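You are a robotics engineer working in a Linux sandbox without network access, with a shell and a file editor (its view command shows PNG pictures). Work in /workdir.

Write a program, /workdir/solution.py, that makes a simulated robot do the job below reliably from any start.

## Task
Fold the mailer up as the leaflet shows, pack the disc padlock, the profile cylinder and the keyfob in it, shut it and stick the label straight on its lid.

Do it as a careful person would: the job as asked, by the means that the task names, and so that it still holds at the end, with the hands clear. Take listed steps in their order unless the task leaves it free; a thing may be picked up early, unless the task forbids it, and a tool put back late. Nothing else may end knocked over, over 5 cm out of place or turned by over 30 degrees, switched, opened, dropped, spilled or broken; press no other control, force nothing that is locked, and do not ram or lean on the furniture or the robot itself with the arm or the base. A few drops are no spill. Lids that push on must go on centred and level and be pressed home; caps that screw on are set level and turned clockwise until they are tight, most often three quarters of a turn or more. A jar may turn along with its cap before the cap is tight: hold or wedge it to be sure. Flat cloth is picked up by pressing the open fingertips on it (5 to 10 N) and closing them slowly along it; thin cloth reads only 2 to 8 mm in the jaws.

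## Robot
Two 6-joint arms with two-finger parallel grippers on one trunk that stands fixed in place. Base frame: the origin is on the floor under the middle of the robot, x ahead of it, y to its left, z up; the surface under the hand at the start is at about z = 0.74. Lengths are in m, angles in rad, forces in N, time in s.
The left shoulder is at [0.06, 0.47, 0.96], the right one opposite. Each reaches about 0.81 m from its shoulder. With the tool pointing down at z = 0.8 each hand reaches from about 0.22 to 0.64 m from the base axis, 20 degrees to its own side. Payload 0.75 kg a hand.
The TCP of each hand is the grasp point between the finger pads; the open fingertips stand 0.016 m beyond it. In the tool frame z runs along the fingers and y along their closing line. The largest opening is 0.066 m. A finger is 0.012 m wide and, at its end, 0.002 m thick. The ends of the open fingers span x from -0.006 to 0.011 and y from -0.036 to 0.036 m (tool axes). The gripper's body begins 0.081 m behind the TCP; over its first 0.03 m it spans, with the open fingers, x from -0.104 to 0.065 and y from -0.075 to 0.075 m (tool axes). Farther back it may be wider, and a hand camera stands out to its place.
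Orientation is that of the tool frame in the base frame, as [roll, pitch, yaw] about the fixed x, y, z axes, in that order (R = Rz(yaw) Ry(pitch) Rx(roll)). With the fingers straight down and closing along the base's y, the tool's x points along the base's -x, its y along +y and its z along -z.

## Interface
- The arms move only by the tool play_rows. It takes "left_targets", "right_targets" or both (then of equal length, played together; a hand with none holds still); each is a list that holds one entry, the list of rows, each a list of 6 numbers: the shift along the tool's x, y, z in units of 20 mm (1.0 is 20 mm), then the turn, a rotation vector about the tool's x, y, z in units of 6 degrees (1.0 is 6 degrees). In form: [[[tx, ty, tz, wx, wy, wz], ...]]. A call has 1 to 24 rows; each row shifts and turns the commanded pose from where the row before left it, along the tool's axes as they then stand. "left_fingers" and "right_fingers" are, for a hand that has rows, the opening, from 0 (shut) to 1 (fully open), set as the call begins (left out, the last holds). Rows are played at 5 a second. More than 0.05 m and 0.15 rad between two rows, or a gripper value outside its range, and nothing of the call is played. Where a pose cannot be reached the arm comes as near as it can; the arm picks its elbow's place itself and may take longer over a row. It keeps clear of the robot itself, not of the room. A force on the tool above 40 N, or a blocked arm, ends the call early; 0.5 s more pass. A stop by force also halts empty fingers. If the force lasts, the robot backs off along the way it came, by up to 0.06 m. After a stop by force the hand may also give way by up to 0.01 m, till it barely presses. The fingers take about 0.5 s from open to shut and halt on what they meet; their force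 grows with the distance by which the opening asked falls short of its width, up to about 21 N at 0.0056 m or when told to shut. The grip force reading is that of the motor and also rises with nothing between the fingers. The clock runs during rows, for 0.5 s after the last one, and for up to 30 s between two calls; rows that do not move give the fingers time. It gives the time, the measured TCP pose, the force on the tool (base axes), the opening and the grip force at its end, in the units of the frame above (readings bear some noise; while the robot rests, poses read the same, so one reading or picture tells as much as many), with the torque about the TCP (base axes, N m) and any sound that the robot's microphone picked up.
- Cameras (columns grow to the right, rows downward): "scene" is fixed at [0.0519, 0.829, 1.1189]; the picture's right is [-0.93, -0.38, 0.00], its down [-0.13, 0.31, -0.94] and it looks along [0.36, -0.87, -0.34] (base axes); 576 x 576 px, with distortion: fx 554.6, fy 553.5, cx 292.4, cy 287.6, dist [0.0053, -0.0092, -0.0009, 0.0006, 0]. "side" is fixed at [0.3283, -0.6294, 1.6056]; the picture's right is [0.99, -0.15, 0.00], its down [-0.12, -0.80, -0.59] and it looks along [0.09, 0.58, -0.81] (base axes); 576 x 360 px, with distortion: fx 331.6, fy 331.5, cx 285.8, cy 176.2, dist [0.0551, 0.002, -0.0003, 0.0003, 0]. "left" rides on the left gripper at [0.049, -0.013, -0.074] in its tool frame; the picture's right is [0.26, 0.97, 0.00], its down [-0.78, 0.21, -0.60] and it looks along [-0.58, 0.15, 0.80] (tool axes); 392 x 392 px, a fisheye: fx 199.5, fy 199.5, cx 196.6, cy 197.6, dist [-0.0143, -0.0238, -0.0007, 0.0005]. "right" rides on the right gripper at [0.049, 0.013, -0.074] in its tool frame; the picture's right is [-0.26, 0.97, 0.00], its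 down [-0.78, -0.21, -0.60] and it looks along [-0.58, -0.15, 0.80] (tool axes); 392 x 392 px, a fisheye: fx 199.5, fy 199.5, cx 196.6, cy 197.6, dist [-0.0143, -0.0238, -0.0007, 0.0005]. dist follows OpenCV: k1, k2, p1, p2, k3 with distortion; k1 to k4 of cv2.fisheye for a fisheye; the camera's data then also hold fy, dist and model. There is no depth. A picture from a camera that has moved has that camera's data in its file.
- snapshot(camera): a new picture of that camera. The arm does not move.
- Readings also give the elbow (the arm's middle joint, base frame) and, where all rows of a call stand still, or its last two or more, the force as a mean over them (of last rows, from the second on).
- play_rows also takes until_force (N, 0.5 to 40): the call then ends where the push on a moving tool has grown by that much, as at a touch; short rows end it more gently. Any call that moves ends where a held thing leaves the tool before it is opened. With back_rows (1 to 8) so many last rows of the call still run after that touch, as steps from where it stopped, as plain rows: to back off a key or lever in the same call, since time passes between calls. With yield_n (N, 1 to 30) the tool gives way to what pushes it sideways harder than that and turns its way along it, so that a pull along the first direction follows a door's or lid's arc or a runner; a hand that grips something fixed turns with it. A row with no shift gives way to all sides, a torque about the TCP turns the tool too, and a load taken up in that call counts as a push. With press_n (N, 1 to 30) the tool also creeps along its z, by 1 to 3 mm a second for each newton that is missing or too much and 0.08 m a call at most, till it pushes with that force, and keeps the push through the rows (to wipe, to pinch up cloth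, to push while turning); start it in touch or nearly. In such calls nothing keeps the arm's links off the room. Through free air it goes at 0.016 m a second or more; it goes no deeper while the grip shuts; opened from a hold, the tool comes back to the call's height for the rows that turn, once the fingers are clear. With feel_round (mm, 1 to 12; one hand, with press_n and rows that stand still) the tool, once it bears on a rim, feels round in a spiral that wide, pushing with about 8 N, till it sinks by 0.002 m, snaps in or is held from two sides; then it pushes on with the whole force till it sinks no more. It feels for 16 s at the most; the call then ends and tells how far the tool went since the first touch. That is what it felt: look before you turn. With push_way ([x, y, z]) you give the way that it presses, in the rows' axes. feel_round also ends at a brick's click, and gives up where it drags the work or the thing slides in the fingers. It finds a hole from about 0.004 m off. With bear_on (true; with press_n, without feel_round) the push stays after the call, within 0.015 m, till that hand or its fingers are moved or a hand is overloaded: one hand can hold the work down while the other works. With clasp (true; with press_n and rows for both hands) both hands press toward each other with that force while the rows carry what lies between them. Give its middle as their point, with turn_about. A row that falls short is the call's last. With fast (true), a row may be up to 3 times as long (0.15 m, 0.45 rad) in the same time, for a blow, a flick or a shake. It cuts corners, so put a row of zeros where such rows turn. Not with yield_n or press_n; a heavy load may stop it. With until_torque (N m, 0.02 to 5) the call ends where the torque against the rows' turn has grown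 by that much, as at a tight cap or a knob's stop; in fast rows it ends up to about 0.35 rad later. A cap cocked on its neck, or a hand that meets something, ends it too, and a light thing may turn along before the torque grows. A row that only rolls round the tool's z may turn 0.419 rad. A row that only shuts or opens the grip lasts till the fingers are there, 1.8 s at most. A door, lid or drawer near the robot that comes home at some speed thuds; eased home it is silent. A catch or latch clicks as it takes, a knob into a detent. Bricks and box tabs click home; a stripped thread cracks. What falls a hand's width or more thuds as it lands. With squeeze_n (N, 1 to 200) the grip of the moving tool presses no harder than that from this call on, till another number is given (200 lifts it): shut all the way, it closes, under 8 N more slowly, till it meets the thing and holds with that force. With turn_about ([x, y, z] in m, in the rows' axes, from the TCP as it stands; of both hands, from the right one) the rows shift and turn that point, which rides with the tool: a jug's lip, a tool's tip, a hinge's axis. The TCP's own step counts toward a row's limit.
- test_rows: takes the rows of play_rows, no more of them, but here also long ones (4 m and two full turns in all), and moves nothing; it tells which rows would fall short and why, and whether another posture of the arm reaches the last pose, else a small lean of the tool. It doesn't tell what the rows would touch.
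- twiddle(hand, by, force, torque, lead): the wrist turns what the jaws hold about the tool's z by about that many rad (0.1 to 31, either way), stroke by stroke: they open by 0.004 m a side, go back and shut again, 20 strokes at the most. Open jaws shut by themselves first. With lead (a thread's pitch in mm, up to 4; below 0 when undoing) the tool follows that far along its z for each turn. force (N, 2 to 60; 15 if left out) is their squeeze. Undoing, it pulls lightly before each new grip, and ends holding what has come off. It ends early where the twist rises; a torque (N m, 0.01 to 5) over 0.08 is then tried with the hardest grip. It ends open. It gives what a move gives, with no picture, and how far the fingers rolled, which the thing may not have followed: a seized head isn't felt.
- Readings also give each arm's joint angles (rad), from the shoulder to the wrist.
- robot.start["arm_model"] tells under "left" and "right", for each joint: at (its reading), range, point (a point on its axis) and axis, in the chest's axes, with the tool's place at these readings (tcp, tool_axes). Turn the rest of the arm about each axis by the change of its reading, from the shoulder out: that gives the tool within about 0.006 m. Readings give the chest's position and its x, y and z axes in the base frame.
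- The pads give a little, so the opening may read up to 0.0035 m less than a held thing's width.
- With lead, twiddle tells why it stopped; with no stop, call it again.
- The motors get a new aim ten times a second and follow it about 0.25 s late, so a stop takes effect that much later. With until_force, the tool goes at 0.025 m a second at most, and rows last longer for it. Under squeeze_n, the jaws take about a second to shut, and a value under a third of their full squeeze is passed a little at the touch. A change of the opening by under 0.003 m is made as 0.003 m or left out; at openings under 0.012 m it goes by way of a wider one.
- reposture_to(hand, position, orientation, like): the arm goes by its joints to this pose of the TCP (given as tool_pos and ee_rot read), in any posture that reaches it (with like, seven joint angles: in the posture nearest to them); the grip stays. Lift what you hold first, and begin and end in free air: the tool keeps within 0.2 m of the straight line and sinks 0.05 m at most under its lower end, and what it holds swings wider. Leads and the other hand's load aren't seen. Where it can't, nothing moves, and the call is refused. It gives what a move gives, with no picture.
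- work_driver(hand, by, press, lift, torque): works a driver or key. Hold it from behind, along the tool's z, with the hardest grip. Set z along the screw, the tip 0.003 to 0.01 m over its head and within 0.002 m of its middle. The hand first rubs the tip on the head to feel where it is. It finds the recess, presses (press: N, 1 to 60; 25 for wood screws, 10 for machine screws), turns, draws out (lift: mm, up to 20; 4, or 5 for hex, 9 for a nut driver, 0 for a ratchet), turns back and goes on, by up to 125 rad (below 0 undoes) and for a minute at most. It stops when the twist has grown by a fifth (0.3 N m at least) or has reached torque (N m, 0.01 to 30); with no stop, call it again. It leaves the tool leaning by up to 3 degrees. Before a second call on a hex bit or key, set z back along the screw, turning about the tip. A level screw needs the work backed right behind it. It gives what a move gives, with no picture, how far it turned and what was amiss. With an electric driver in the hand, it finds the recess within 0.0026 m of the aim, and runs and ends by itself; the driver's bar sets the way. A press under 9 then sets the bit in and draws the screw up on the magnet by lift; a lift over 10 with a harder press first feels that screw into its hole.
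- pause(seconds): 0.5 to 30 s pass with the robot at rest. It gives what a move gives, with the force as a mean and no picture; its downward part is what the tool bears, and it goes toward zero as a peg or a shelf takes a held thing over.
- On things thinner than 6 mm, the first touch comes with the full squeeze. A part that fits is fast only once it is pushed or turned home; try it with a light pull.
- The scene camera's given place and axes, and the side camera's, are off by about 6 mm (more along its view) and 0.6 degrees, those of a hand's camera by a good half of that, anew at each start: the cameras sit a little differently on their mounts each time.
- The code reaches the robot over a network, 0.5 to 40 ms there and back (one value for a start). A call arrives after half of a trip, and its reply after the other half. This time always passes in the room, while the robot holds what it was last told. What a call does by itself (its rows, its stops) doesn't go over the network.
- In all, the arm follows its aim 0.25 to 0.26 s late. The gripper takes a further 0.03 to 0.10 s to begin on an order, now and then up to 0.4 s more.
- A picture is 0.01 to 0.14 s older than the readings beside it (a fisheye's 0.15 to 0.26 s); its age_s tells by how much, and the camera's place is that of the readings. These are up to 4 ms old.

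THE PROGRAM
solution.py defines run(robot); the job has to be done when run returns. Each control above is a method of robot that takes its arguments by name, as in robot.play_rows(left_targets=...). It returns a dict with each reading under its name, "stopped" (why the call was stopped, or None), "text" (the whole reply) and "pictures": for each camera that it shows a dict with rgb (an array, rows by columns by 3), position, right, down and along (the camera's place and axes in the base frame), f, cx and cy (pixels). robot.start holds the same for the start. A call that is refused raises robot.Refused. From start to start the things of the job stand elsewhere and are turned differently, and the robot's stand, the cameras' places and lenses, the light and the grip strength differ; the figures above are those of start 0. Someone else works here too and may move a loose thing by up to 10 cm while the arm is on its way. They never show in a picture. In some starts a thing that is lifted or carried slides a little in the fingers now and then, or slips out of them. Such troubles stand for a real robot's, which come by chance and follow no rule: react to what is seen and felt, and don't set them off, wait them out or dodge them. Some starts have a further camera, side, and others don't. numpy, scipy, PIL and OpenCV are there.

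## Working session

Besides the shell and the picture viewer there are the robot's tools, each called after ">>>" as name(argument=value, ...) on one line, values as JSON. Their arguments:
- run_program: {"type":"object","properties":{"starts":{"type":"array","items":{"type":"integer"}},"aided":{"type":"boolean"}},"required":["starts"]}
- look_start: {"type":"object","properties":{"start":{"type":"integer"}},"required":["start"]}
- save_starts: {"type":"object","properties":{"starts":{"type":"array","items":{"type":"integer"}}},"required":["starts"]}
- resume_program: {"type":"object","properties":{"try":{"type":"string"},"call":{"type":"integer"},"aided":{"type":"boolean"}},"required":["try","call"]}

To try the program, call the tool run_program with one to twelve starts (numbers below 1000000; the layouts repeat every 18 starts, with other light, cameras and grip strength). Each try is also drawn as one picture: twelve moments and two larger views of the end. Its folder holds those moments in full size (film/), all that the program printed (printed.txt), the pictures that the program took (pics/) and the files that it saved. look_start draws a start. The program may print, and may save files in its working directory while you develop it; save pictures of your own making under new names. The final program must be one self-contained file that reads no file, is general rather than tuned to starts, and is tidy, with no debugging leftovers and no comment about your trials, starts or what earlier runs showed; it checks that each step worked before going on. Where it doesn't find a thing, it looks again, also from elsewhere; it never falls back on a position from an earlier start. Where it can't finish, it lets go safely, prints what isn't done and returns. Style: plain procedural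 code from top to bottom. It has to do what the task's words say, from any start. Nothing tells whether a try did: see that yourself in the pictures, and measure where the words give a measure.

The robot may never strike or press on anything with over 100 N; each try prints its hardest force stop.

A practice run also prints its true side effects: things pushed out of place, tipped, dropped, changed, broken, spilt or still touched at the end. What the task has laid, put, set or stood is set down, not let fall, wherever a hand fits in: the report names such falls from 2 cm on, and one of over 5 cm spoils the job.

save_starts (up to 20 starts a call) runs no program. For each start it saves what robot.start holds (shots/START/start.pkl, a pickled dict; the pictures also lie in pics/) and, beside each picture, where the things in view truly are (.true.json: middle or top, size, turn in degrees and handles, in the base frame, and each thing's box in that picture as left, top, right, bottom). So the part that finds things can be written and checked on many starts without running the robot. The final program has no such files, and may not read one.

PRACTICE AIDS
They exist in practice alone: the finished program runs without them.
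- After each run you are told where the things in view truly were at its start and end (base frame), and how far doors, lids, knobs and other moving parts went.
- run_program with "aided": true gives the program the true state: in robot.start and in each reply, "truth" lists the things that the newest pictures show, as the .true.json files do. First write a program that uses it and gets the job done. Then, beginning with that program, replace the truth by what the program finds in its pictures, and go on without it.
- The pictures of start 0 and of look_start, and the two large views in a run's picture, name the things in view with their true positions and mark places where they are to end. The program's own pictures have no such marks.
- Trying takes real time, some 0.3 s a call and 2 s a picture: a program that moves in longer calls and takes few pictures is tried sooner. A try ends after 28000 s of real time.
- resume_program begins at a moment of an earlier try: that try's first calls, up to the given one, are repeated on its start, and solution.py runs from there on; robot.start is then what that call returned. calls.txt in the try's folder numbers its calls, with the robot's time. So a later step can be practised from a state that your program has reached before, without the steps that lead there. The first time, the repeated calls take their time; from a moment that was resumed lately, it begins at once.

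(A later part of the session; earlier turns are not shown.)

```bash
cd /workdir/src; cat d_see.py e_act.py
```

```text
# ---------------------------------------------------------------- the hand cameras

def block(*layers):
    """Corners of a convex part from layers (z, x from, x to, y from, y to) in mm."""
    return np.array([(x, y, z) for z, x0, x1, y0, y1 in layers for x in (x0, x1) for y in (y0, y1)]) * MM


FINGER = [block((16, -1.5, 9.5, 0, 1), (-36, -20, 20, 5, 23)),
          block((-36, -20, 20, 5, 23), (-44, -24, 27.5, 6, 27), (-56, -28, 28.5, 7, 27), (-70, -24, 22, 7, 27))]
FINGER_EDGES = [((9.1, 0.37, 16), (15.6, 14.13, -16), -1, 16), ((6.6, 0, 16), (1.55, 0, 16), 1, 4),
                ((-2.6, 0.4, 11.5), (-21.25, 5.57, -40), 1, 16)]
PALM = [block((-66, -25, 35, -72, 72), (-95, -35, 38, -72, 72)), block((-88, -98, -62, -22, 22), (-130, -106, -66, -22, 22)),
        block((-110, -70, 0, -15, 15), (-130, -70, 0, -15, 15)), block((-68, 38, 60, -27, 27), (-92, 35, 65, -27, 27)),
        block((-95, -24, 24, -24, 24), (-230, -24, 24, -24, 24))]


def finger_parts(opening):
    return [(part + [0, opening / 2, 0]) * [1, s, 1] for part in FINGER for s in (1, -1)]


def camera_pose(picture):
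    return pose(picture['position'], nearest_rotation(np.stack([picture[k] for k in ('right', 'down', 'along')], 1)))


def pixels(picture, camera, points):
    Q = apply(inv(camera), points)
    radius, k = np.hypot(Q[..., 0], Q[..., 1]) + 1e-12, picture['dist']
    t = np.minimum(np.arctan2(radius, Q[..., 2]), 1.5)
    scale = t * (1 + k[0] * t ** 2 + k[1] * t ** 4 + k[2] * t ** 6 + k[3] * t ** 8) / radius
    return Q[..., :2] * scale[..., None] * [picture['f'], picture['fy']] + [picture['cx'], picture['cy']]


def sample(image, uv):
    flat = uv.reshape(1, -1, 2).astype(np.float32)
    parts = [cv2.remap(image, flat[:, i:i + 30000], None, cv2.INTER_LINEAR)[0] for i in range(0, flat.shape[1], 30000)]
    return np.concatenate(parts).reshape(uv.shape[:-1] + image.shape[2:])


def picture_of(hand):
    picture = dict(S['robot'].snapshot(camera=hand)['pictures'][hand])
    picture.update(hand=hand, q=read_joints(hand), opening=width(hand),
                   other=(read_joints(OTHER[hand]), width(OTHER[hand])))
    S['mount'].setdefault(hand, inv(reading(hand)) @ camera_pose(picture))
    trace('picture', picture) #dbg
    return picture


def camera_of(picture):
    return true_pose(picture['hand'], picture['q']) @ S['mount'][picture['hand']]


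def clear_view(picture):
    """Mask of the pixels that neither hand hides."""
    hand, mask = picture['hand'], np.zeros(picture['rgb'].shape[:2], np.uint8)
    cv2.circle(mask, (int(picture['cx']), int(picture['cy'])), 205, 1, -1)
    mask[352:] = 0
    other = inv(true_pose(hand, picture['q'])) @ true_pose(OTHER[hand], picture['other'][0])
    parts = finger_parts(picture['opening']) + [apply(other, part) for part in finger_parts(picture['other'][1]) + PALM]
    t = np.linspace(0, 1, 5)[:, None, None, None]
    for part in parts:
        uv = pixels(picture, S['mount'][hand], (part[:, None] * t + part[None] * (1 - t)).reshape(-1, 3))
        if (np.linalg.norm(uv - [picture['cx'], picture['cy']], axis=1) < 215).any():
            cv2.fillConvexPoly(mask, cv2.convexHull(uv.astype(np.int32)), 0)
    return cv2.erode(mask, np.ones((7, 7), np.uint8), borderValue=0)


def warmth_and_shade(picture):
    """Two images, each relative to the light nearby: red over blue, which is high on card, and brightness."""
    image = cv2.GaussianBlur(picture['rgb'].astype(np.float32), (0, 0), 0.7)
    light = cv2.GaussianBlur(image.mean(2), (0, 0), 12) + 20
    return 150 * (image[..., 0] - 0.85 * image[..., 2]) / light, 150 * image.mean(2) / light


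def find_edges(image, mask, uv, normals, reach, either_way=False):
    """How far along its normal each point has the image's best fall, and how strong that is."""
    steps = np.arange(-reach - 1.5, reach + 1.6, 0.5)
    line = uv[:, None] + steps[:, None] * normals[:, None]
    values = sample(image, line)
    fall, steps = (values[:, :-4] - values[:, 4:]) * sample(mask, line)[:, 2:-2], steps[2:-2]
    fall = abs(fall) if either_way else fall
    k = (fall * np.exp(-0.5 * (steps / reach) ** 2))[:, 1:-1].argmax(1) + 1
    before, best, after = (fall[np.arange(len(k)), k + i] for i in (-1, 0, 1))
    offsets = steps[k] + np.clip(0.25 * (after - before) / np.maximum(2 * best - before - after, 1e-3), -0.5, 0.5)
    return offsets, np.where(abs(offsets) < reach, best, 0)


def across(picture, camera, points, tangents):
    """Pixels of points on edges, the edges' normals there, and how a point's motion moves it along that normal."""
    uv = pixels(picture, camera, points)
    slopes = np.stack([pixels(picture, camera, points + step * 1e-5) - uv for step in np.eye(3)], -1) / 1e-5
    along = np.einsum('nij,nj->ni', slopes, tangents)
    normals = unit(np.c_[along[:, 1], -along[:, 0]])
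    return uv, normals, np.einsum('ni,nij->nj', normals, slopes)


def robust_step(J, offsets, prior, away, noise):
    """Least squares step that shrugs off stray edges; 'away' is how far the estimate already lies from the prior's mean."""
    step = np.zeros(J.shape[1])
    for scale in (4, 2, 1, 1):
        weights = 1 / (1 + ((offsets - J @ step) / (noise * scale)) ** 2) / (2 * noise) ** 2
        normal = (J.T * weights) @ J
        covariance = np.linalg.solve(np.eye(len(step)) + prior @ normal, prior)
        step = covariance @ (J.T @ (weights * (offsets + J @ away))) - away
    return step, covariance


def fit_mount(hand, pictures):
    """Find how the camera sits on the hand from the outline of its own fingers against the card."""
    given, shift = S['mount'][hand], np.zeros(6)
    for reach in (20, 12, 8, 5, 3, 2):
        camera, rows, offsets = nudge(given, shift), [], []
        for picture in pictures:
            image = cv2.GaussianBlur(-picture['rgb'][..., 0].astype(np.float32), (0, 0), 0.7)
            for s in (1, -1):
                for a, b, sign, count in FINGER_EDGES:
                    a, b = ((np.array(p) * MM + [0, picture['opening'] / 2, 0]) * [1, s, 1] for p in (a, b))
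                    points = np.linspace(a, b, count + 1)[1:]
                    uv, normals, slopes = across(picture, camera, points, np.tile(-s * sign * (b - a), (count, 1)))
                    found, strength = find_edges(image, np.ones(image.shape, np.uint8), uv, normals, reach)
                    rows.append(-np.c_[slopes, np.cross(points - camera[:3, 3], slopes)][strength > 35])
                    offsets.append(found[strength > 35])
        prior = np.diag([0.004] * 3 + [0.004] * 3) ** 2
        shift += robust_step(np.concatenate(rows), np.concatenate(offsets), prior, shift, max(0.25, reach / 8))[0]
    S['mount'][hand] = nudge(given, shift)


def make_rim():
    """Points along the panels' outlines and the slots: panel, place, outward normal, and whether it is a slot."""
    rim = []
    for i, name in enumerate(NAMES):
        outline = PANELS[name][3]
        for a, b in zip(outline, np.roll(outline, -1, 0)):
            count, along = max(1, int(np.linalg.norm(b - a) / 0.004)), unit(b - a)
            rim += [np.r_[i, a + (b - a) * (k + 0.5) / count, along[1], -along[0], 0] for k in range(count)]
    for slot in SLOTS:
        for s in (1, -1):
            rim += [np.r_[0, slot + [x * MM, s * 0.0024], 0, -s, 1] for x in (-9, -4.5, 0, 4.5, 9)]
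            rim += [np.r_[0, slot + [s * 0.0128, 0], -s, 0, 1]] * 2
    return np.array(rim)


RIM = make_rim()
WIDE = (25, 13, 8, 5, 3, 2)


def card_along(frames, eye, points, own):
    """How far from the eye, as a share of the way to each point, the first panel other than the point's own lies."""
    nearest = np.full(len(points), np.inf)
    for i, name in enumerate(NAMES):
        back = inv(frames[name])
        start, ends = apply(back, eye), apply(back, points)
        for face in (-CARD / 2, CARD / 2):
            share = (start[2] - face) / (start[2] - ends[:, 2] + 1e-12)
            hit = (share > 0) & (own != i) & inside(PANELS[name][3], start + share[:, None] * (ends - start))
            nearest[hit] = np.minimum(nearest[hit], share[hit])
    return nearest


def visible_edges(eye):
    """The mailer's edges as seen from the eye: panel, point, direction (card on its one side), and whether card lies behind."""
    frames, own, slot = panel_frames(), RIM[:, 0].astype(int), RIM[:, 5] > 0
    T = np.array([frames[name] for name in NAMES])[own]
    points = T[:, :3, 3] + np.einsum('nij,nj->ni', T[:, :3, :2], RIM[:, 1:3])
    outward = np.einsum('nij,nj->ni', T[:, :3, :2], RIM[:, 3:5])
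    near_face = T[:, :3, 2] * np.sign(((eye - points) * T[:, :3, 2]).sum(1))[:, None]
    far_edge = (((points - eye) * outward).sum(1) > 0) | slot
    tangents = np.cross(outward, near_face)
    points = points + near_face * np.where(far_edge, CARD / 2, -CARD / 2)[:, None]
    distance = np.linalg.norm(points - eye, axis=1)
    beside = unit(np.cross(eye - points, tangents))
    hidden = card_along(frames, eye, points, own) < 1 - 0.005 / distance
    behind = (np.minimum(*(card_along(frames, eye, points + beside * k, own) for k in (0.0012, 0.004))) - 1) * distance
    keep = ~hidden & (slot | (behind > 0.012))
    return own[keep], points[keep], tangents[keep], (np.isfinite(behind) & ~slot)[keep]


def fit_mailer(picture, reaches):
    """Correct the arm's, the mailer's and the folds' estimates by one picture; gives the share of the edges that fit."""
    hand, count = picture['hand'], len(S['x'])
    (warmth, shade), mask = warmth_and_shade(picture), clear_view(picture)
    start, wobble = S['x'].copy(), np.zeros(6)
    prior = np.diag(np.r_[np.zeros(count), [0.0008] * 3, [0.003] * 3] ** 2)
    prior[:count, :count] = S['P']
    for reach in reaches:
        camera, frames = nudge(camera_of(picture), wobble), panel_frames()
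        own, points, tangents, on_card = visible_edges(camera[:3, 3])
        uv, normals, slopes = across(picture, camera, points, tangents)
        offsets, strength = np.where(on_card, find_edges(shade, mask, uv, normals, reach, True), find_edges(warmth, mask, uv, normals, reach))
        seen = sample(mask, uv) > 0
        J = np.zeros((len(points), count + 6))
        J[:, count:] = -np.c_[slopes, np.cross(points - camera[:3, 3], slopes)]
        T, joint_motion, _ = forward(hand, picture['q'] + S['x'][OFFSETS[hand]])
        J[:, OFFSETS[hand]] = -np.c_[slopes, np.cross(points - T[:3, 3], slopes)] @ joint_motion
        J[:, FOOT[hand]] = -slopes
        J[:, PLACE] = np.c_[slopes[:, :2], np.cross(points - box()[:3, 3], slopes)[:, 2]]
        for i, name in enumerate(NAMES):
            while name != 'base':
                parent, point, axis, _ = PANELS[name]
                arms = points[own == i] - apply(frames[name], point)
                J[own == i, FOLD[name]] = np.cross(arms, slopes[own == i]) @ frames[name][:3, :3] @ axis
                name = parent
        good = seen & (strength > np.where(on_card, 5, 9))
        step, covariance = robust_step(J[good], offsets[good], prior, np.r_[S['x'] - start, wobble], max(0.4, reach / 6))
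        S['x'] += step[:count]
        wobble += step[count:]
    S['P'] = (covariance + covariance.T)[:count, :count] / 2
    fits = good & (abs(offsets - J @ step) < 1.2)
    trace('fit', picture, uv, seen, fits, on_card, mask, wobble) #dbg
    picture['fits'] = {name: fits[seen & (J[:, FOLD[name]] != 0)] for name in NAMES}
    return fits[seen & ~on_card].mean() if (seen & ~on_card).any() else 0.0


def square(half, step):
    ticks = np.arange(-round(half / step), round(half / step) + 1) * step
    return np.stack(np.meshgrid(ticks, ticks, indexing='ij'), -1)


def from_above(picture, points, z):
    """The picture's colours at these points of a level plane, and whether they are in sight."""
    uv = pixels(picture, camera_of(picture), np.dstack([points, np.full(points.shape[:2], z)]))
    return sample(picture['rgb'].astype(np.float32), uv), sample(clear_view(picture), uv) > 0


def covered(picture, outlines):
    """Mask, at half the picture's size, of what these flat outlines cover."""
    camera, mask = camera_of(picture), np.zeros(np.array(picture['rgb'].shape[:2]) // 2, np.uint8)
    for outline in outlines:
        rim = np.linspace(outline, np.roll(outline, -1, 0), 8, endpoint=False, axis=1).reshape(-1, 3)
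        cv2.fillPoly(mask, [np.int32((pixels(picture, camera, rim) - 0.5) * 8)], 1, shift=4)
    return mask


def silhouette(picture):
    return covered(picture, [PANELS[name][3] @ T[:3, :2].T + T[:3, 3] for name, T in panel_frames().items()])


def card_votes(picture):
    """For each pixel over the table: 1 where card is seen, -1 where something else is, 0 where it is out of sight."""
    logs = cv2.resize(np.log(picture['rgb'] + np.float32(10)), None, fx=0.5, fy=0.5, interpolation=cv2.INTER_AREA)
    warmth = logs[..., 0] - logs[..., 2]
    seen = covered(picture, [np.array([(0.05, -0.6, TABLE), (0.75, -0.6, TABLE), (0.75, 0.6, TABLE), (0.05, 0.6, TABLE)])])
    seen &= clear_view(picture)[::2, ::2]
    return np.where(warmth > np.percentile(warmth[seen > 0], 12) + 0.23, 1, -1) * seen


def search_mailer(pictures, turns):
    """Move the mailer's estimate to where its silhouette matches best, setting out from each of these turns."""
    votes, start, found = [card_votes(picture) for picture in pictures], S['x'][PLACE].copy(), []

    def rated(place):
        S['x'][PLACE] = place
        return (sum((seen * silhouette(picture)).sum() for seen, picture in zip(votes, pictures)), *place)

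    for degrees in turns:
        best = rated(start + [0, 0, np.radians(degrees)])
        for step in (0.032, 0.016, 0.008, 0.004):
            moves = np.r_[np.eye(3), -np.eye(3)] * [step, step, step * 5]
            while (better := max(rated(best[1:] + move) for move in moves))[0] > best[0]:
                best = better
        found.append(best)
    believe(PLACE, max(found)[1:], [0.02, 0.02, 0.08])


def still_picture(hand, T):
    go({hand: T}, {hand: OPENING}, rest=2)
    return picture_of(hand)


def fit_best(picture, reaches, least=0.5, name='base', choices=()):
    """Fit the mailer to the picture, trying these other folds where the panel isn't found; forget it where too little fits."""
    before, results = (S['x'], S['P']), []
    for changed in ({}, *choices):
        S['x'], S['P'] = (part.copy() for part in before)
        for panel, degrees in changed.items():
            expect(panel, degrees, 10)
        share = fit_mailer(picture, WIDE if changed else reaches)
        fits = picture['fits'][name]
        trace('share', picture['hand'], share, changed, fits) #dbg
        results.append((share + (fits.sum() + 2) / (len(fits) + 5), share, picture['fits'], S['x'], S['P']))
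        if not changed and share >= 0.78 and fits.sum() >= 0.55 * len(fits):
            break
    _, share, picture['fits'], *after = max(results, key=lambda result: result[0])
    S['x'], S['P'] = after if share >= least else before
    return share >= least


def look(hand, x=-25, y=200, z=110, name='base', choices=(), far=False):
    """Measure the mailer from beside it; where it isn't as it was left, search for it, and from higher up."""
    for index in FOLD.values():
        if S['P'][index, index] > 0:
            S['P'][index, index] += np.radians(3) ** 2
    may_have_slid(0.006)
    for attempt in range(3):
        T = placed(facing(hand, 90, -5, 0), spot(hand, x, y + 25 * attempt, z + 60 * attempt))
        travel(hand, T)
        picture = still_picture(hand, T)
        if attempt:
            search_mailer([picture], (-20, 0, 20))
        if fit_best(picture, WIDE if far or attempt else WIDE[1:], 0.65 - 0.1 * attempt, name, choices):
            return picture
    raise RuntimeError('the mailer is not seen in the shape it should have')


def calibrate():
    """Find the flat blank, and by its outline how the cameras sit and how far the arms' readings are off."""
    for height, y in ((0.99, 0.17), (1.05, 0.22)):
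        for hand in sorted(HANDS, key=lambda hand: SIDE[hand] * reading(hand)[1, 3]):
            repose(hand, posture(hand, pose([0.33, SIDE[hand] * y, height], DOWN)))
        S['x'][PLACE] = 0.3, 0, 0
        search_mailer([picture_of(hand) for hand in HANDS], range(-45, 46, 15))
        go({hand: pose([0.36, s * 0.3, 0.95], DOWN) for hand, s in SIDE.items()})
        if all([calibrate_arm(hand) for hand in HANDS]):
            return True
    return False


def calibrate_arm(hand):
    middle, s, pictures = box()[:3, 3], SIDE[hand], []
    middle[1] = s * max(s * middle[1], -0.07)
    for x, y, z, heading, out, opening in ((80, 50, 190, 0, 10, 66), (100, 100, 150, 90, 0, 66), (60, 130, 80, 90, 30, 33), (60, 160, 80, 0, 35, 66)):
        T = pose(middle + np.array([x, s * y, z]) * MM, box()[:3, :3].T @ facing(hand, heading, 0, out))
        go({hand: T}, {hand: opening * MM}, rest=2)
        pictures.append(picture_of(hand))
    go({hand: [nudge(T, UP * 0.05), pose([0.38, s * 0.25, 0.92], DOWN)]})
    fit_mount(hand, pictures)
    return sum(fit_best(picture, WIDE[1:] if k > 1 else (30, *WIDE)) for k, picture in enumerate(pictures)) >= 3


def begin(robot):
    spread = np.r_[np.radians([1, 0.4, 0.4, 3, 2, 2.5]), 0.008, 0.004, 0.001]
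    S.update(robot=robot, now=robot.start, q={}, commanded={}, way={}, force={}, mount={}, items={}, clicks=0,
             x=np.zeros(21 + len(NAMES)), P=np.diag(np.r_[spread, spread, np.zeros(3 + len(NAMES))] ** 2))
    S['arm'] = {hand: learn_arm(robot.start['arm_model'][hand]) for hand in HANDS}
    for hand in HANDS:
        take_over(hand)


# ---------------------------------------------------------------- working the card

def leading(R, direction, opening=0.0):
    """The corner of the fingertips that is foremost in that direction."""
    x, y, _ = np.tanh(6 * R.T @ direction)
    return TIP + [x * 0.0055, y * (opening / 2 + 0.001), 0]


def crease(name, changed={}):
    """A point on the panel's crease and the crease's direction."""
    frame = panel_frames(changed)[name]
    return apply(frame, PANELS[name][1]), frame[:3, :3] @ PANELS[name][2]


def on_panel(name, changed, x, y, lift=0.0):
    """Where the blank's point (x, y), lifted off the card's middle plane, is with the panel folded so far (mm)."""
    return apply(panel_frames(changed)[name], np.array([x, y, lift]) * MM)


def hold(hand, x, y, out, back=0, opening=0.05, heading=90):
    """Press the mailer to the table with the fingertips."""
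    R = facing(hand, heading, back, out)
    T = placed(R, spot(hand, x, y, 3), leading(R, -UP) * [1, 0, 1])
    travel(hand, nudge(drawn_back(T, 0.07), UP * 0.04))
    go({hand: nudge(T, UP * 0.008)}, {hand: opening})
    go({hand: [T, (T, -UP * 15)]}, step=0.004)


def let_go(hand):
    T = aim(hand)
    go({hand: [T, nudge(T, UP * 0.004), nudge(drawn_back(T, 0.07), UP * 0.04)]})


def push_braced(hand, stages, **options):
    """Go through the stages (pose, force) while the holding hand pushes the other way, so that the mailer stays."""
    other = OTHER[hand]
    return go({hand: stages, other: [(aim(other), -UP * 15 - force * [0.7, 0.7, 0]) for _, force in stages]}, **options)


def flick(hand, name, x, y, R, shares, degrees, force=7):
    """Raise a panel that lies flat by the friction of a fingertip against its edge; the creases share the turn."""
    point, axis = crease(name)
    edge = on_panel(name, dict.fromkeys(shares, 0), x, y, -1.5)
    outward = unit(edge - point - axis * ((edge - point) @ axis))
    tip = finger_towards(R, outward, OPENING)
    outside = placed(R, edge + outward * 0.006, tip)
    travel(hand, nudge(outside, UP * 0.09))
    go({hand: nudge(outside, UP * 0.006)}, {hand: OPENING})
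    go({hand: [outside, (outside, -UP * 6)]}, step=0.004, rest=1)
    sunk = UP * gap(outside, where(hand))[2]
    T = placed(R, edge + sunk, tip)
    push_braced(hand, [(T, -UP * 6 - outward * 9), (T, -UP * 4 - outward * force)], rest=1)
    stages = []
    for a in np.r_[1, 3, 5, np.linspace(8, degrees, int(degrees / 6))]:
        radial = turn(axis * np.radians(a)) @ outward
        T = placed(R, on_panel(name, {n: share * a for n, share in shares.items()}, x, y, -1.5) + sunk, tip)
        stages.append((T, -radial * force + np.cross(axis, radial) * 1.5))
    push_braced(hand, stages + [(nudge(T, radial * 0.012 + UP * rise), NO_FORCE) for rise in (0, 0.02)])
    for n, share in shares.items():
        expect(n, share * degrees * 0.52 - 3, 8)


def between(stages, step=8):
    """The stages' rows with others in between, so that no number changes by more than the step."""
    stages = np.array(stages, float)
    return np.concatenate([stages[:1]] + [np.linspace(a, b, int(abs(b - a).max() / step) + 2)[1:] for a, b in zip(stages, stages[1:])])


def finger_towards(R, direction, opening):
    """The tip of the finger that stands on that side."""
    return TIP + [0, np.sign(R[:, 1] @ direction) * opening / 2, 0]


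def against(name, changed, x, y, depth, R, tip, slant):
    """The pose in which a finger bears on the panel's outer face: with its tip so far (mm) from the edge's point (x, y),
    or, where the finger's face leans over the panel, with that face on the edge."""
    frame = panel_frames(changed)[name]
    point, axis = crease(name, changed)
    edge = apply(frame, np.array([x, y, -1.5]) * MM)
    radial, face = (unit(v - axis * (v @ axis)) for v in (edge - point, R @ rot('x', slant * np.sign(tip[1])) @ -UP))
    return placed(R, edge - depth * MM * (face if face @ frame[:3, 2] > 0 else radial), tip)


def arrived(hand, within):
    return np.linalg.norm(apply(where(hand), TIP) - apply(aim(hand), TIP)) < within


def insist(hand, T, limit=0.012):
    """Make up for what the card's spring holds the hand back by."""
    lead = np.zeros(3)
    for _ in range(2):
        lead += gap(where(hand), T)[:3]
        go({hand: nudge(T, unit(lead) * min(limit, np.linalg.norm(lead)))}, rest=1)


def wanting(hand):
    """The further push at the fingertips that would bring the hand to where it was sent."""
    T, J, _ = forward(hand, S['q'][hand] + S['x'][OFFSETS[hand]])
    J = J[:3] + np.cross(J[3:].T, T[:3, :3] @ TIP).T
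    return np.linalg.solve((J / STIFFNESS) @ J.T + 3e-4 * np.eye(3), apply(aim(hand), TIP) - apply(where(hand), TIP))


def push_through(hand, path, limit=14):
    """Follow the path step by step against the card's spring, while the holding hand keeps the mailer in its place."""
    other, push, brace = OTHER[hand], NO_FORCE, NO_FORCE
    held, down = aim(other), S['force'][other] * UP
    for T in path:
        if not go({hand: (T, push), other: (held, down + (brace - 0.7 * push) * [1, 1, 0])}):
            return False
        push, brace = (unit(f) * min(limit, np.linalg.norm(f)) for f in (push + 0.7 * wanting(hand), brace + 0.7 * wanting(other) * [1, 1, 0]))
    return True


def astride(name, x, y, towards, changed, flip):
    """The pose with the panel between the fingertips at the blank's point (x, y), the wrist in that direction on the blank."""
    frame = panel_frames(changed)[name]
    z, closing = -frame[:3, :3] @ np.r_[np.cos(np.radians(towards)), np.sin(np.radians(towards)), 0], flip * frame[:3, 2]
    return placed(np.c_[np.cross(closing, z), closing, z], apply(frame, np.array([x, y, 0]) * MM))


def drawn_back(T, distance):
    return T @ pose([0, 0, -distance])


def pinch(hand, T):
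    """Shut the jaws at this pose; True where they hold card."""
    go({hand: T}, {hand: 0}, rest=4)
    return 0.0008 < width(hand) < 0.013


def scoop(hand, name, x, edge, T):
    """Slip the lower finger along the table under the edge of a flap that stands a little off it."""
    R = T[:3, :3]
    outside, under = (placed(R, spot(hand, x, y, 5), finger_towards(R, -UP, OPENING)) for y in (edge + 10, edge - 12))
    travel(hand, nudge(outside, UP * 0.07))
    go({hand: nudge(outside, UP * 0.01)}, {hand: OPENING})
    go({hand: [outside, under]}, step=0.008)


def steer(name, x, y, flip, creases, stages):
    """Poses that carry a pinched panel through stages of the wrist's direction on the blank and these creases' angles."""
    return [astride(name, x, y, towards, dict(zip(creases, degrees)), flip) for towards, *degrees in between(stages, 6)]


def wait(seconds):
    S['now'] = S['robot'].pause(seconds=seconds)


def drag(place, at, out):
    """Slide the mailer over the table under both hands."""
    start, grips = S['x'][PLACE].copy(), {}
    for hand in HANDS:
        grips[hand] = placed(box()[:3, :3].T @ facing(hand, 90, 0, out), spot(hand, *at, 3))
        travel(hand, nudge(grips[hand], UP * 0.09))
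    go({hand: nudge(T, UP * 0.004) for hand, T in grips.items()}, dict.fromkeys(HANDS, 0))
    go({hand: [T, (T, -UP * 10)] for hand, T in grips.items()}, step=0.004)
    before = [apply(inv(box()) @ where(hand), TIP) for hand in HANDS]
    paths = {hand: [] for hand in HANDS}
    for t in np.linspace(0, 1, 9)[1:]:
        last, S['x'][PLACE] = box(), start + t * (place - start)
        for hand, T in grips.items():
            step = apply(box() @ inv(last) @ T, TIP) - apply(T, TIP)
            grips[hand] = nudge(T, step)
            paths[hand].append((grips[hand], -UP * 10 + unit(step) * min(4, np.linalg.norm(step) / 0.001)))
    slack = {hand: unit(gap(path[0][0], path[-1][0])[:3]) * 0.006 for hand, path in paths.items()}
    go({hand: [(nudge(T, slack[hand]), force) for T, force in path] for hand, path in paths.items()}, step=0.012, rest=1)
    after = [apply(where(hand), TIP) - slack[hand] for hand in HANDS]
    yaw = np.angle(complex(*(after[0] - after[1])[:2]) / complex(*(before[0] - before[1])[:2]))
    S['x'][PLACE] = np.r_[(np.mean(after, 0) - turn(yaw * UP) @ np.mean(before, 0))[:2], yaw]
    go({hand: [where(hand), nudge(where(hand), UP * 0.005), nudge(where(hand), UP * 0.09)] for hand in HANDS})
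    may_have_slid(0.015)


def slide_to(place, at, out, seen_from):
    for _ in range(4):
        drag(place, at, out)
        look('left', seen_from, 190, 150, far=True)
        look('right', seen_from, 190, 110)
        if (abs(S['x'][PLACE] - place) < [0.01, 0.012, 0.06]).all():
            return True
    return False
```

```bash
cd /workdir/src; cat g_items.py h_shut.py i_label.py j_main.py
```

```text
# ---------------------------------------------------------------- the things to pack
# name: (width across the grip, height, radius of the window it is matched in)

ITEMS = {'disc padlock': (0.057, 0.018, 0.036), 'profile cylinder': (0.033, 0.017, 0.043), 'keyfob': (0.036, 0.016, 0.038)}
GROUNDS = ((90, 93, 105), (160, 130, 105))


def drawing(name, u, v, ground):
    """The thing's colours seen from above, at points given in mm along and across it."""
    steel, brass, dark, blue = (175, 175, 175), (195, 150, 65), (60, 60, 70), (60, 105, 200)
    patches = {
        'disc padlock': [(np.hypot(u, v) < 28.6, steel), ((u > 10) & (u < 29) & (abs(v) < 8), ground), (np.hypot(u + 3, v) < 8, brass)],
        'profile cylinder': [((abs(u) < 35) & (abs(v) < 16), brass), ((abs(u) < 5) & (abs(v - 8) < 8), dark)],
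        'keyfob': [(np.hypot(np.maximum(abs(u) - 19, 0), np.maximum(abs(v) - 7, 0)) < 11, blue),
                   (np.hypot(abs(u - 8) - 8, v) < 6, steel)]}
    image = np.full(u.shape + (3,), ground, np.float32)
    for where_so, colour in patches[name]:
        image[where_so] = colour
    return image


def features(image):
    """Warmth of colour, and strength of edges whichever side is the brighter."""
    logs = cv2.GaussianBlur(np.log(image + 25), (0, 0), 0.8)
    slopes = np.sqrt(sum(np.gradient(logs, axis=axis) ** 2 for axis in (0, 1)).sum(2))
    return logs[..., 0] - logs[..., 2], cv2.GaussianBlur(np.tanh(slopes / 0.15), (0, 0), 0.7)


def match_item(name, picture, centre, half, ground, step, yaws):
    """Where around that centre the thing fits best: score (1 at most), x, y and yaw."""
    _, height, radius = ITEMS[name]
    points, local = square(half + radius, step) + centre, square(radius, step)
    image, seen = from_above(picture, points, TABLE + height - 0.001)
    if not seen.any():
        return (0, *centre, 0)
    image[~seen] = np.median(image[seen], 0)
    if name == 'profile cylinder':
        glare = np.clip((image[..., 1] - 215) / 25, 0, 1)
        image[..., 2] = np.minimum(image[..., 2], 255 - 165 * glare)
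    window = np.float32(np.linalg.norm(local, axis=2) < radius)
    window /= window.sum()
    found, best = features(image), (0, *centre, 0)
    spreads = [np.sqrt(abs(cv2.filter2D(f * f, -1, window) - cv2.filter2D(f, -1, window) ** 2) + 0.05 ** 2) for f in found]
    for yaw in yaws:
        u, v = np.moveaxis(local @ turn(yaw * UP)[:2, :2] / MM, -1, 0)
        scores = 0
        for f, spread, wanted in zip(found, spreads, features(drawing(name, u, v, ground))):
            wanted = wanted - (wanted * window).sum()
            scores = scores + cv2.filter2D(f, -1, wanted * window / np.sqrt((wanted ** 2 * window).sum())) / spread / 2
        scores = scores * seen * (abs(points - centre).max(2) <= half)
        best = max(best, (scores.max(), *points[np.unravel_index(scores.argmax(), scores.shape)], yaw))
    return best


def find_item(name, picture, centre, half):
    yaws = np.radians(np.arange(0, 360, 12))
    (_, x, y, yaw), ground = max((match_item(name, picture, centre, half, ground, 0.002, yaws), ground) for ground in GROUNDS)
    return match_item(name, picture, np.array([x, y]), 0.005, ground, 0.001, yaw + np.radians(np.arange(-10, 11, 2)))


def survey(names, heading=0):
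    """Look over the left of the table for these things; notes x, y and yaw of each, or None."""
    best = dict.fromkeys(names, (0.6,))
    for x, y in ((0.34, 0.34), (0.53, 0.26), (0.53, 0.46)):
        T = pose([x, y, 1.03], rot('y', -10 * (x > 0.5)) @ rot('z', heading) @ DOWN)
        travel('left', T)
        picture = still_picture('left', T)
        for name in names:
            best[name] = max(best[name], find_item(name, picture, np.array([0.48, 0.3]), 0.34))
    for name in names:
        S['items'][name] = best[name][1:] or None
    trace('survey', best) #dbg


def within_reach(T):
    """Whether the left arm gets to this pose, and back from it, without being stretched or near its limits."""
    q = true_joints('left', T, np.array([0.3, 0.5, 1.5, 0, 1, np.arctan2(T[1, 0], -T[0, 0])]))[0]
    reached = [true_joints('left', P, q) for P in (T, drawn_back(T, 0.08))]
    return all(miss < 0.001 and q[1] < 1.15 and q[2] > 0.45 and q[4] > 0.25 and abs(q[5]) < 2.8 for q, miss in reached)


def grasp_for(name):
    """The most upright grip across the thing that the left arm reaches, clear of the leaflet and best leant away from the fisheye."""
    (x, y, yaw), choices = S['items'][name], []
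    for heading in (0, 180) + (90, 270) * (name == 'disc padlock'):
        for lean in (8, 16, 24, 0, -8, -16, -24):
            for tilt in (0, 7, -7) + (14, -14) * (name != 'disc padlock'):
                R = rot('z', np.degrees(yaw) + heading) @ rot('x', tilt) @ rot('y', lean) @ DOWN
                T = placed(R, np.array([x, y, TABLE + 0.004 + ITEMS[name][0] / 2 * np.sin(np.radians(abs(tilt)))]))
                palm = apply(T, np.concatenate(PALM[:4]))
                cost = abs(lean) + 30 * (lean < 8) + 2 * abs(tilt) + 10 * (heading % 180 > 0)
                cost += 400 * max(0, (palm[:, 0] - 0.4 * (palm[:, 2] - TABLE))[palm[:, 1] < 0.24].max(initial=0) - 0.62)
                choices.append((cost + 1000 * (palm[:, 0].min() < 0.19 and palm[:, 2].min() < 0.845), len(choices), T, lean))
    for _, _, T, lean in sorted(choices):
        if within_reach(T):
            return T, lean
    raise RuntimeError('the %s lies out of reach' % name)


def holds(name):
    return abs(width('left') - ITEMS[name][0]) < 0.008


def pick(name):
    """Look at the thing from close by, follow it if it has been moved, and lift it; gives the hand's lean, or None."""
    for _ in range(3):
        T, lean = grasp_for(name)
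        travel('left', drawn_back(T, 0.08))
        picture, noted = still_picture('left', drawn_back(T, 0.065)), S['items'][name]
        score, *S['items'][name] = find_item(name, picture, np.array(noted[:2]), 0.12)
        trace('pick', name, score, noted, lean) #dbg
        if score < 0.58:
            return None
        seen, new_lean = grasp_for(name)
        if np.linalg.norm(gap(T, seen)[:3]) < 0.02 and np.linalg.norm(gap(T, seen)[3:]) < 0.5:
            break
    else:
        return None
    go({'left': [drawn_back(seen, 0.05), drawn_back(seen, 0.025)]}, {'left': ITEMS[name][0] + 0.018})
    if go({'left': seen}, step=0.008):
        go({'left': seen}, {'left': 0}, rest=4)
    if holds(name) and go({'left': drawn_back(seen, 0.035)}, step=0.015) and holds(name):
        return new_lean
    go({'left': aim('left')}, {'left': OPENING}, rest=2)
    go({'left': drawn_back(seen, 0.08)})


def carry(name, stops):
    """Take the thing along straight lines, the hand turning as its joints allow; False where it has slipped out."""
    start, q, path = aim('left'), S['q']['left'], []
    for T in stops:
        end = posture('left', T)
        for t in np.linspace(0, 1, int(abs(end - q).max() / 0.3) + 2)[1:]:
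            path.append(pose(blend(start, T, t)[:3, 3], true_pose('left', q + t * (end - q))[:3, :3]))
        start, q = T, end
    return go({'left': path}) and holds(name)


def set_down(name, T):
    """Lower the thing till it bears, open a little and draw back; False where it was lost before."""
    go({'left': [drawn_back(T, 0.012)]}, step=0.015)
    go({'left': (T, -UP * 4)}, step=0.004, rest=1)
    held = holds(name)
    go({'left': aim('left')}, {'left': ITEMS[name][0] + 0.005}, rest=2)
    go({'left': [T, drawn_back(T, 0.025)]}, step=0.008)
    return held


def out_of_the_way(x, y):
    return y > max(0.31, 0.46 - 0.7 * max(0, x - 0.42))


def in_mailer(x, y):
    return (abs(apply(inv(box()), [x, y, TABLE])[:2]) < [0.05, 0.085]).all()


def park(name, lean):
    """Set the held thing down at the table's left, clear of the others."""
    others = np.array([place[:2] for other, place in S['items'].items() if place and other != name]).reshape(-1, 2)
    spots = [(x, y) for x in np.arange(0.32, 0.55, 0.02) for y in np.arange(0.4, 0.55, 0.02) if out_of_the_way(x, y - 0.045)]
    spots.sort(key=lambda p: np.linalg.norm(p - aim('left')[:2, 3]) + 20 * np.maximum(0, 0.11 - np.linalg.norm(others - p, axis=1)).sum())
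    for (x, y), heading in itertools.product(spots, (0, -45, -90)):
        T = placed(rot('z', heading) @ rot('y', lean) @ DOWN, np.array([x, y, TABLE + 0.004]))
        if within_reach(T):
            break
    done = carry(name, [drawn_back(T, 0.035)]) and set_down(name, T)
    go({'left': drawn_back(aim('left'), 0.055)})
    S['items'][name] = (x, y, np.radians(heading))
    return done


def pack(name, lean):
    """Set the held thing into the mailer; beside a wall the hand tilts inward, so that its fingers keep off the wall's top."""
    if lean < 8:
        return park(name, lean)
    y, tilt = {'profile cylinder': (-59, -14), 'keyfob': (53, 14), 'disc padlock': (-3, 0)}[name]
    R = box()[:3, :3] @ rot('x', tilt) @ rot('y', -lean) @ rot('z', 180) @ DOWN
    T = placed(R, spot('left', 4, y, 7 + ITEMS[name][0] / MM / 2 * np.sin(np.radians(abs(tilt)))))
    x, y, _ = apply(inv(box()), aim('left')[:3, 3]) / MM
    stops = [pose(spot('left', x, 330, 55), aim('left')[:3, :3])] * bool(x > 0 and y < 330)
    stops += [placed(rot('z', swing) @ R, spot('left', -10, y, z))
              for swing, y, z in ((50, 330, 40), (30, 240, 40), (15, 170, 92), (0, 100, 92))]
    if not carry(name, stops + [drawn_back(T, 0.088)]):
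        return False
    set_down(name, T)
    go({'left': drawn_back(T, 0.1)})
    score, *S['items'][name] = find_item(name, still_picture('left', drawn_back(T, 0.11)), T[:2, 3], 0.04)
    trace('packed', name, score) #dbg
    return score > 0.5


def move_item(name, deliver, is_there):
    """Pick the thing up and deliver it; where it is missed or lost, look for it again."""
    stand_by('right')
    for heading in (0, 40, -40, 0, 40):
        if S['items'][name]:
            if is_there(*S['items'][name][:2]):
                return True
            lean = pick(name)
            if lean is not None and deliver(name, lean) and is_there(*S['items'][name][:2]):
                return True
        survey([name], heading)
    return False


def clear_room():
    """Move the things to pack out of the space that folding needs."""
    survey(list(ITEMS))
    order = sorted(ITEMS, key=lambda name: -(S['items'][name] or (0, 0))[1])
    return all(move_item(name, park, out_of_the_way) for name in order)


# ---------------------------------------------------------------- shutting

def hold_tuck(hand, lid, tuck):
    """Pinch the corner of the tuck flap, and bring the lid and the flap to these angles by it."""
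    s, found = SIDE[hand], (angle('lid'), angle('tuck'))
    flip, first, last = (s, 78, 72) if sum(found) > 70 else (-s, 65, 65)
    path = steer('tuck', 295, s * 60, flip, ('lid', 'tuck'), [(s * first, *found), (s * last, min(lid, found[0]), tuck), (s * last, lid, tuck)])
    if not take_card(hand, path[0], -1, 0.055):
        return False
    go({hand: path + [(path[-1], -UP * 5)]})
    expect('lid', lid + 3, 3)
    expect('tuck', tuck * 0.95, 3)
    return True


def fold_wing(hand):
    name, path = hand + ' wing', []
    for degrees, back in between([(min(-20, angle(name) - 20), 0), (70, 10), (161, 40)], 12):
        R = facing(hand, 90, back, 62)
        push = panel_frames({'lid': 0, name: degrees})[name][:3, 2]
        path.append(placed(R, on_panel(name, {'lid': 0, name: degrees}, 196, SIDE[hand] * 137, -1.5), leading(R, push)))
    if not hold_tuck(OTHER[hand], 0, 0):
        return
    travel(hand, drawn_back(path[0], 0.06), -1)
    go({hand: [drawn_back(path[0], 0.03), path[0]]}, {hand: 0})
    go({hand: path})
    insist(hand, path[-1], 0.008)
    wait(8)
    go({hand: path[::-1][:9] + [drawn_back(path[-9], 0.07)]})
    release(OTHER[hand], 0.04)
    expect(name, 95, 4)


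def corner_grip(lid, tuck, opening, back):
    """The left hand's pose with one fingertip on the lid and one on the tuck flap, their crease between them (mm, degrees)."""
    frames, slope = panel_frames({'lid': lid, 'tuck': tuck}), lid + angle('back') - 90 - back
    behind, before = np.tan(np.radians([slope, 180 - slope - tuck]))
    corner = apply(frames['tuck'], np.array([248.3, 0, 0]) * MM) + unit(-frames['lid'][:3, 2] - frames['tuck'][:3, 2]) * 0.0026
    depth = opening / (behind + before)
    return placed(facing('left', 90, back, 8), corner + box()[:3, :3] @ rot('y', -back) @ [depth * behind - opening / 2, 0, -depth] * MM)


def tuck_in():
    """The right hand bends the tuck flap over; the left takes it over by the corner, steers it in behind the front wall
    and pushes the lid home with the finger that lies on it."""
    if not hold_tuck('right', np.clip(angle('lid') - 8, 22, 40), 98):
        return
    look('left', 0, 190, 215)
    check('tuck') #dbg
    lid = angle('lid')
    T = corner_grip(lid, 95, 58, lid - 42)
    travel('left', drawn_back(T, 0.06))
    go({'left': [drawn_back(T, 0.02), T]}, {'left': OPENING}, step=0.01)
    go({'left': T}, {'left': 0.061}, rest=1)
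    tell('taken') #dbg
    release('right', 0.009)
    go({'right': nudge(drawn_back(aim('right'), 0.03), UP * 0.08)})
    tell('alone') #dbg
    for stage in between([(lid, 99, 56, lid - 40), (lid, 116, 45, lid - 32), (66, 116, 45, 32), (78, 113, 45, 8)], 6):
        go({'left': corner_grip(*stage)}, {'left': stage[2] * MM}, step=0.006)
        if 52 < stage[0] < 68: tell('%d' % stage[0], ('scene',)) #dbg
    path = []
    for degrees, back in between([(80, 2), (85, -8), (92, -10)], 4):
        R = facing('left', 90, back, 8)
        path.append(placed(R, on_panel('lid', {'lid': degrees}, 200, 0, -1.5), finger_towards(R, box()[:3, 0], OPENING)))
    go({'left': path[0]}, {'left': OPENING}, step=0.004)
    go({'left': path + [(path[-1], -UP * 12)]}, step=0.008, rest=1)
    tell('home') #dbg
    go({'left': [path[-1], nudge(path[-1], UP * 0.08)]})
    expect('lid', 91, 2)
    expect('tuck', 89, 0)


def press_lid(x, y, force, opening):
    T = placed(facing('left', 0, 0, 0), spot('left', x, y, 68))
    go({'left': nudge(T, UP * 0.012)}, {'left': opening})
    go({'left': [T, (T, -UP * force)]}, step=0.004, rest=1)
    go({'left': [T, nudge(T, UP * 0.012)]})


def shut_lid():
    sprung = [{'lid': lid, 'tuck': tuck} for lid, tuck in ((5, 5), (15, 55), (38, 60), (50, 60), (75, 100))]
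    for force in (14, 18, 22, 26, 30):
        if angle('lid') < 60:
            tuck_in()
        else:
            travel('left', placed(facing('left', 0, 0, 0), spot('left', -35, 0, 125)))
            press_lid(-35, 0, force, OPENING)
        look('left', -20, 170, 160, 'lid', sprung)
        check('lid') #dbg
        if angle('lid') > 87:
            return True
        look('right', -20, 170, 160)
    return False


# ---------------------------------------------------------------- the label
# Its frame lies in its middle, x along it away from the end that overhangs the feeder.

LABEL = np.array([0.114, 0.076])
LABEL_GRIP = placed(rot('z', 15) @ np.array([[0, 0, 1], [1, 0, 0], [0, 1, 0]]), np.array([0.01 - LABEL[0] / 2, 0, 0]))
LABEL_PITCH = 32
LABEL_DROOP = (8.5, 4, 1)
FEEDER_TOP = 0.815


def whiteness(image):
    return cv2.GaussianBlur(image.min(2).astype(np.float32), (0, 0), 0.6)


def white_patches(picture, centre, half, z):
    """Level poses at that height in which white patches of the label's size are seen."""
    points, found = square(half, 0.002) + centre, []
    image, seen = from_above(picture, points, z)
    white = whiteness(image) * seen
    for level in (0.75, 0.6, 0.87):
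        patches = cv2.morphologyEx(np.uint8(white > level * white.max()), cv2.MORPH_CLOSE, np.ones((3, 3), np.uint8))
        for outline in cv2.findContours(patches, cv2.RETR_EXTERNAL, cv2.CHAIN_APPROX_NONE)[0]:
            middle, sides, degrees = cv2.minAreaRect(np.float32(points[outline[:, 0, 1], outline[:, 0, 0]]))
            if abs(np.sort(sides)[::-1] / LABEL - 1).max() < 0.2:
                found.append(pose([*middle, z], rot('z', (degrees + 90 * (sides[1] > sides[0]) + 90) % 180 - 90)))
    return found


def label_rim(bends):
    """Points round the label and the outline's direction there, with it hanging by these bends at each quarter of its length."""
    slopes = np.radians(np.cumsum(np.r_[0, bends]))
    spine = np.cumsum(np.r_[[[-2, 0, 0]], np.c_[np.cos(slopes), np.zeros(4), -np.sin(slopes)]], 0) * LABEL[0] / 4
    corners = np.r_[spine + [0, LABEL[1] / 2, 0], spine[::-1] - [0, LABEL[1] / 2, 0]]
    sides = [np.linspace(a, b, int(np.linalg.norm(b - a) / 0.005) + 2) for a, b in zip(corners, np.roll(corners, -1, 0))]
    return np.concatenate([side[1:-1] for side in sides]), np.concatenate([np.diff(side[1:], axis=0) for side in sides]), spine


def fit_label(picture, T, spreads, bends=(0, 0, 0)):
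    """Correct the label's pose by its outline, within these spreads of shift and turn; gives the share that fits, too."""
    rim, directions, _ = label_rim(bends)
    image, mask, camera, shift = whiteness(picture['rgb']), clear_view(picture), camera_of(picture), np.zeros(6)
    for reach in (20, 12, 6, 3, 2):
        now = nudge(T, shift)
        points = apply(now, rim)
        uv, normals, slopes = across(picture, camera, points, directions @ now[:3, :3].T)
        offsets, strength = find_edges(image, mask, uv, normals, reach)
        J, good = np.c_[slopes, np.cross(points - now[:3, 3], slopes)], strength > 20
        step = robust_step(J[good], offsets[good], np.diag(spreads) ** 2, shift, max(0.3, reach / 6))[0]
        shift += step
    fits = good & (abs(offsets - J @ step) < 1.2)
    trace('fit', picture, uv, sample(mask, uv) > 0, fits, good & False, mask, shift) #dbg
    trace('label', shift, fits.mean()) #dbg
    return nudge(T, shift), fits.mean()


def find_label():
    """The label's pose on its feeder, or None."""
    spreads = [0.02, 0.02, 0.004, 0, 0, 0.1]
    for x, y in ((0.42, -0.32), (0.52, -0.25), (0.46, -0.44)):
        T = pose([x, y, 1.0], DOWN)
        travel('right', T)
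        picture = still_picture('right', T)
        fitted = [fit_label(picture, patch, spreads) for patch in white_patches(picture, np.array([0.52, -0.35]), 0.25, FEEDER_TOP)]
        found, share = max(fitted, key=lambda fit: fit[1], default=(None, 0))
        if share > 0.55:
            T = found @ pose([-0.045, 0, 0.06], DOWN)
            travel('right', T)
            found, share = fit_label(still_picture('right', T), found, spreads)
            if share > 0.7:
                return found


def take_label():
    """Pinch the label's overhanging end and peel it off the feeder."""
    stand_by('left')
    L = find_label()
    if L is None:
        return False
    T = placed(L[:3, :3] @ rot('y', LABEL_PITCH) @ LABEL_GRIP[:3, :3], apply(L @ LABEL_GRIP, TIP))
    travel('right', nudge(drawn_back(T, 0.04), UP * 0.02), -1)
    go({'right': drawn_back(T, 0.03)}, {'right': 0.03})
    go({'right': T}, step=0.01)
    go({'right': T}, {'right': 0}, rest=4)
    go({'right': [nudge(T, UP * z - L[:3, 0] * back) for back, z in ((0.005, 0.01), (0.02, 0.04), (0.03, 0.09))]}, step=0.01)
    return True


def line_up_label(goal):
    """Hang the label's free end just over its place; gives the hand's pose in the label's frame, or None where it isn't seen."""
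    end, grip = label_rim(LABEL_DROOP)[2][-1], LABEL_GRIP
    hanging = placed(goal[:3, :3] @ rot('y', LABEL_PITCH), apply(goal, [LABEL[0] / 2, 0, 0.014]), end)
    go({'right': [nudge(hanging @ grip, UP * 0.025), hanging @ grip]})
    for x in (45, 60, 30, 45):
        picture = look('left', x, 25, 150)
        seen, share = fit_label(picture, where('right') @ inv(grip), [0.008, 0.008, 0.005, 0.04, 0.06, 0.08], LABEL_DROOP)
        if share > 0.42:
            grip = inv(seen) @ aim('right')
            go({'right': hanging @ grip}, step=0.004)
            if np.linalg.norm(apply(seen, end) - apply(hanging, end)) < 0.004:
                break
    return None if grip is LABEL_GRIP else grip


def stick_label():
    """Set the free end down first, roll the label out, and press it on from there towards the fingers."""
    for _ in range(3):
        if not take_label():
            return False
        goal = box() @ pose([0.0016, -0.02, 0.069])
        grip = line_up_label(goal)
        if grip is not None:
            break
    else:
        return False
    tell_label('hover') #dbg
    goal, path = box() @ pose([0.0016, -0.02, 0.069]), []
    for bends in np.linspace(LABEL_DROOP, (-20, -12, 0), 12):
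        end = label_rim(bends)[2][-1]
        path.append(placed(goal[:3, :3] @ rot('y', LABEL_PITCH), apply(goal, [LABEL[0] / 2, 0, 0]), end) @ grip)
    go({'right': path}, step=0.005, rest=1)
    tell_label('laid') #dbg
    travel('left', placed(facing('left', 0, 0, 0), spot('left', 44, -20, 110)))
    for x in (44, 16):
        press_lid(x, -20, 8, 0.056)
    go({'right': aim('right')}, {'right': 0.008}, rest=2)
    go({'right': nudge(aim('right'), UP * 0.015 - goal[:3, 0] * 0.022)}, step=0.005)
    go({'right': nudge(aim('right'), [0.02, -0.2, 0.06])})
    for opening in (0.056, 0.018):
        for x in (44, 16, -13, -41):
            press_lid(x, -20, 8, opening)
    picture = look('left', 0, 60, 170)
    seen, share = fit_label(picture, box() @ pose([0.0016, -0.02, 0.069]), [0.008, 0.008, 0.001, 0.01, 0.02, 0.08])
    tell_label('end') #dbg
    return share > 0.7 and abs(rotvec((inv(box()) @ seen)[:3, :3])[2]) < np.radians(5)


# ---------------------------------------------------------------- the job

def slide_forward():
    """Make room in front of the blank; turn it away from the feeder where that stands close."""
    label = find_label()
    x, y, _ = apply(label, [-LABEL[0] / 2, LABEL[1] / 2, 0]) if label is not None else (0, 0, 0)
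    return slide_to((0.39, 0.095, -0.09) if x < 0.425 and y > -0.265 else (0.39, 0.085, 0), (-25, 178), 0, -25)


STEPS = [
    ('finding the blank', calibrate),
    ('clearing room to fold', clear_room),
    ('squaring the blank up', slide_to, (0.305, 0.05, 0), (95, 135), 10, 110),
    ('raising the back wall', fold, raise_back_wall, 'left', 'back', 74),
    ('sliding the blank forward', slide_forward),
    ('folding the left back ear', fold, fold_back_ear, 'left', 'left back ear', 78),
    ('folding the right back ear', fold, fold_back_ear, 'right', 'right back ear', 78),
    ('raising the front wall', fold, raise_front_wall, 'left', 'front', 74),
    ('folding the left front ear', fold, fold_front_ear, 'left', 'left front ear', 78),
    ('folding the right front ear', fold, fold_front_ear, 'right', 'right front ear', 78),
    ('lifting the left side', fold, start_side, 'left', 'left outer wall', 29),
    ('rolling the left side in', lock_side, 'left'),
    ('lifting the right side', fold, start_side, 'right', 'right outer wall', 29),
    ('rolling the right side in', lock_side, 'right'),
    ('packing the profile cylinder', move_item, 'profile cylinder', pack, in_mailer),
    ('packing the keyfob', move_item, 'keyfob', pack, in_mailer),
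    ('packing the disc padlock', move_item, 'disc padlock', pack, in_mailer),
    ('folding the right wing', fold, fold_wing, 'right', 'right wing', 88),
    ('folding the left wing', fold, fold_wing, 'left', 'left wing', 88),
    ('shutting the lid', shut_lid),
    ('sticking the label on', stick_label),
]


def clear_hands():
    for hand in HANDS:
        go({hand: where(hand)}, {hand: min(OPENING, width(hand) + 0.02)}, rest=2, squeeze_n=200)
        withdraw(hand)


def run(robot):
    begin(robot)
    first = restore() #dbg
    for number, (what, step, *arguments) in enumerate(STEPS):
        if number < first: continue #dbg
        if number >= globals().get('LAST', 99): break #dbg
        mark(str(number)) #dbg
        try:
            trouble = None if step(*arguments) else 'it did not work'
        except (RuntimeError, robot.Refused) as error:
            trouble = error
        if trouble:
            print('Stopped at %s: %s. Not done: %s.' % (what, trouble, ', '.join(later[0] for later in STEPS[number:])))
            break
    dump() #dbg
    clear_hands()
    summary() #dbg
```

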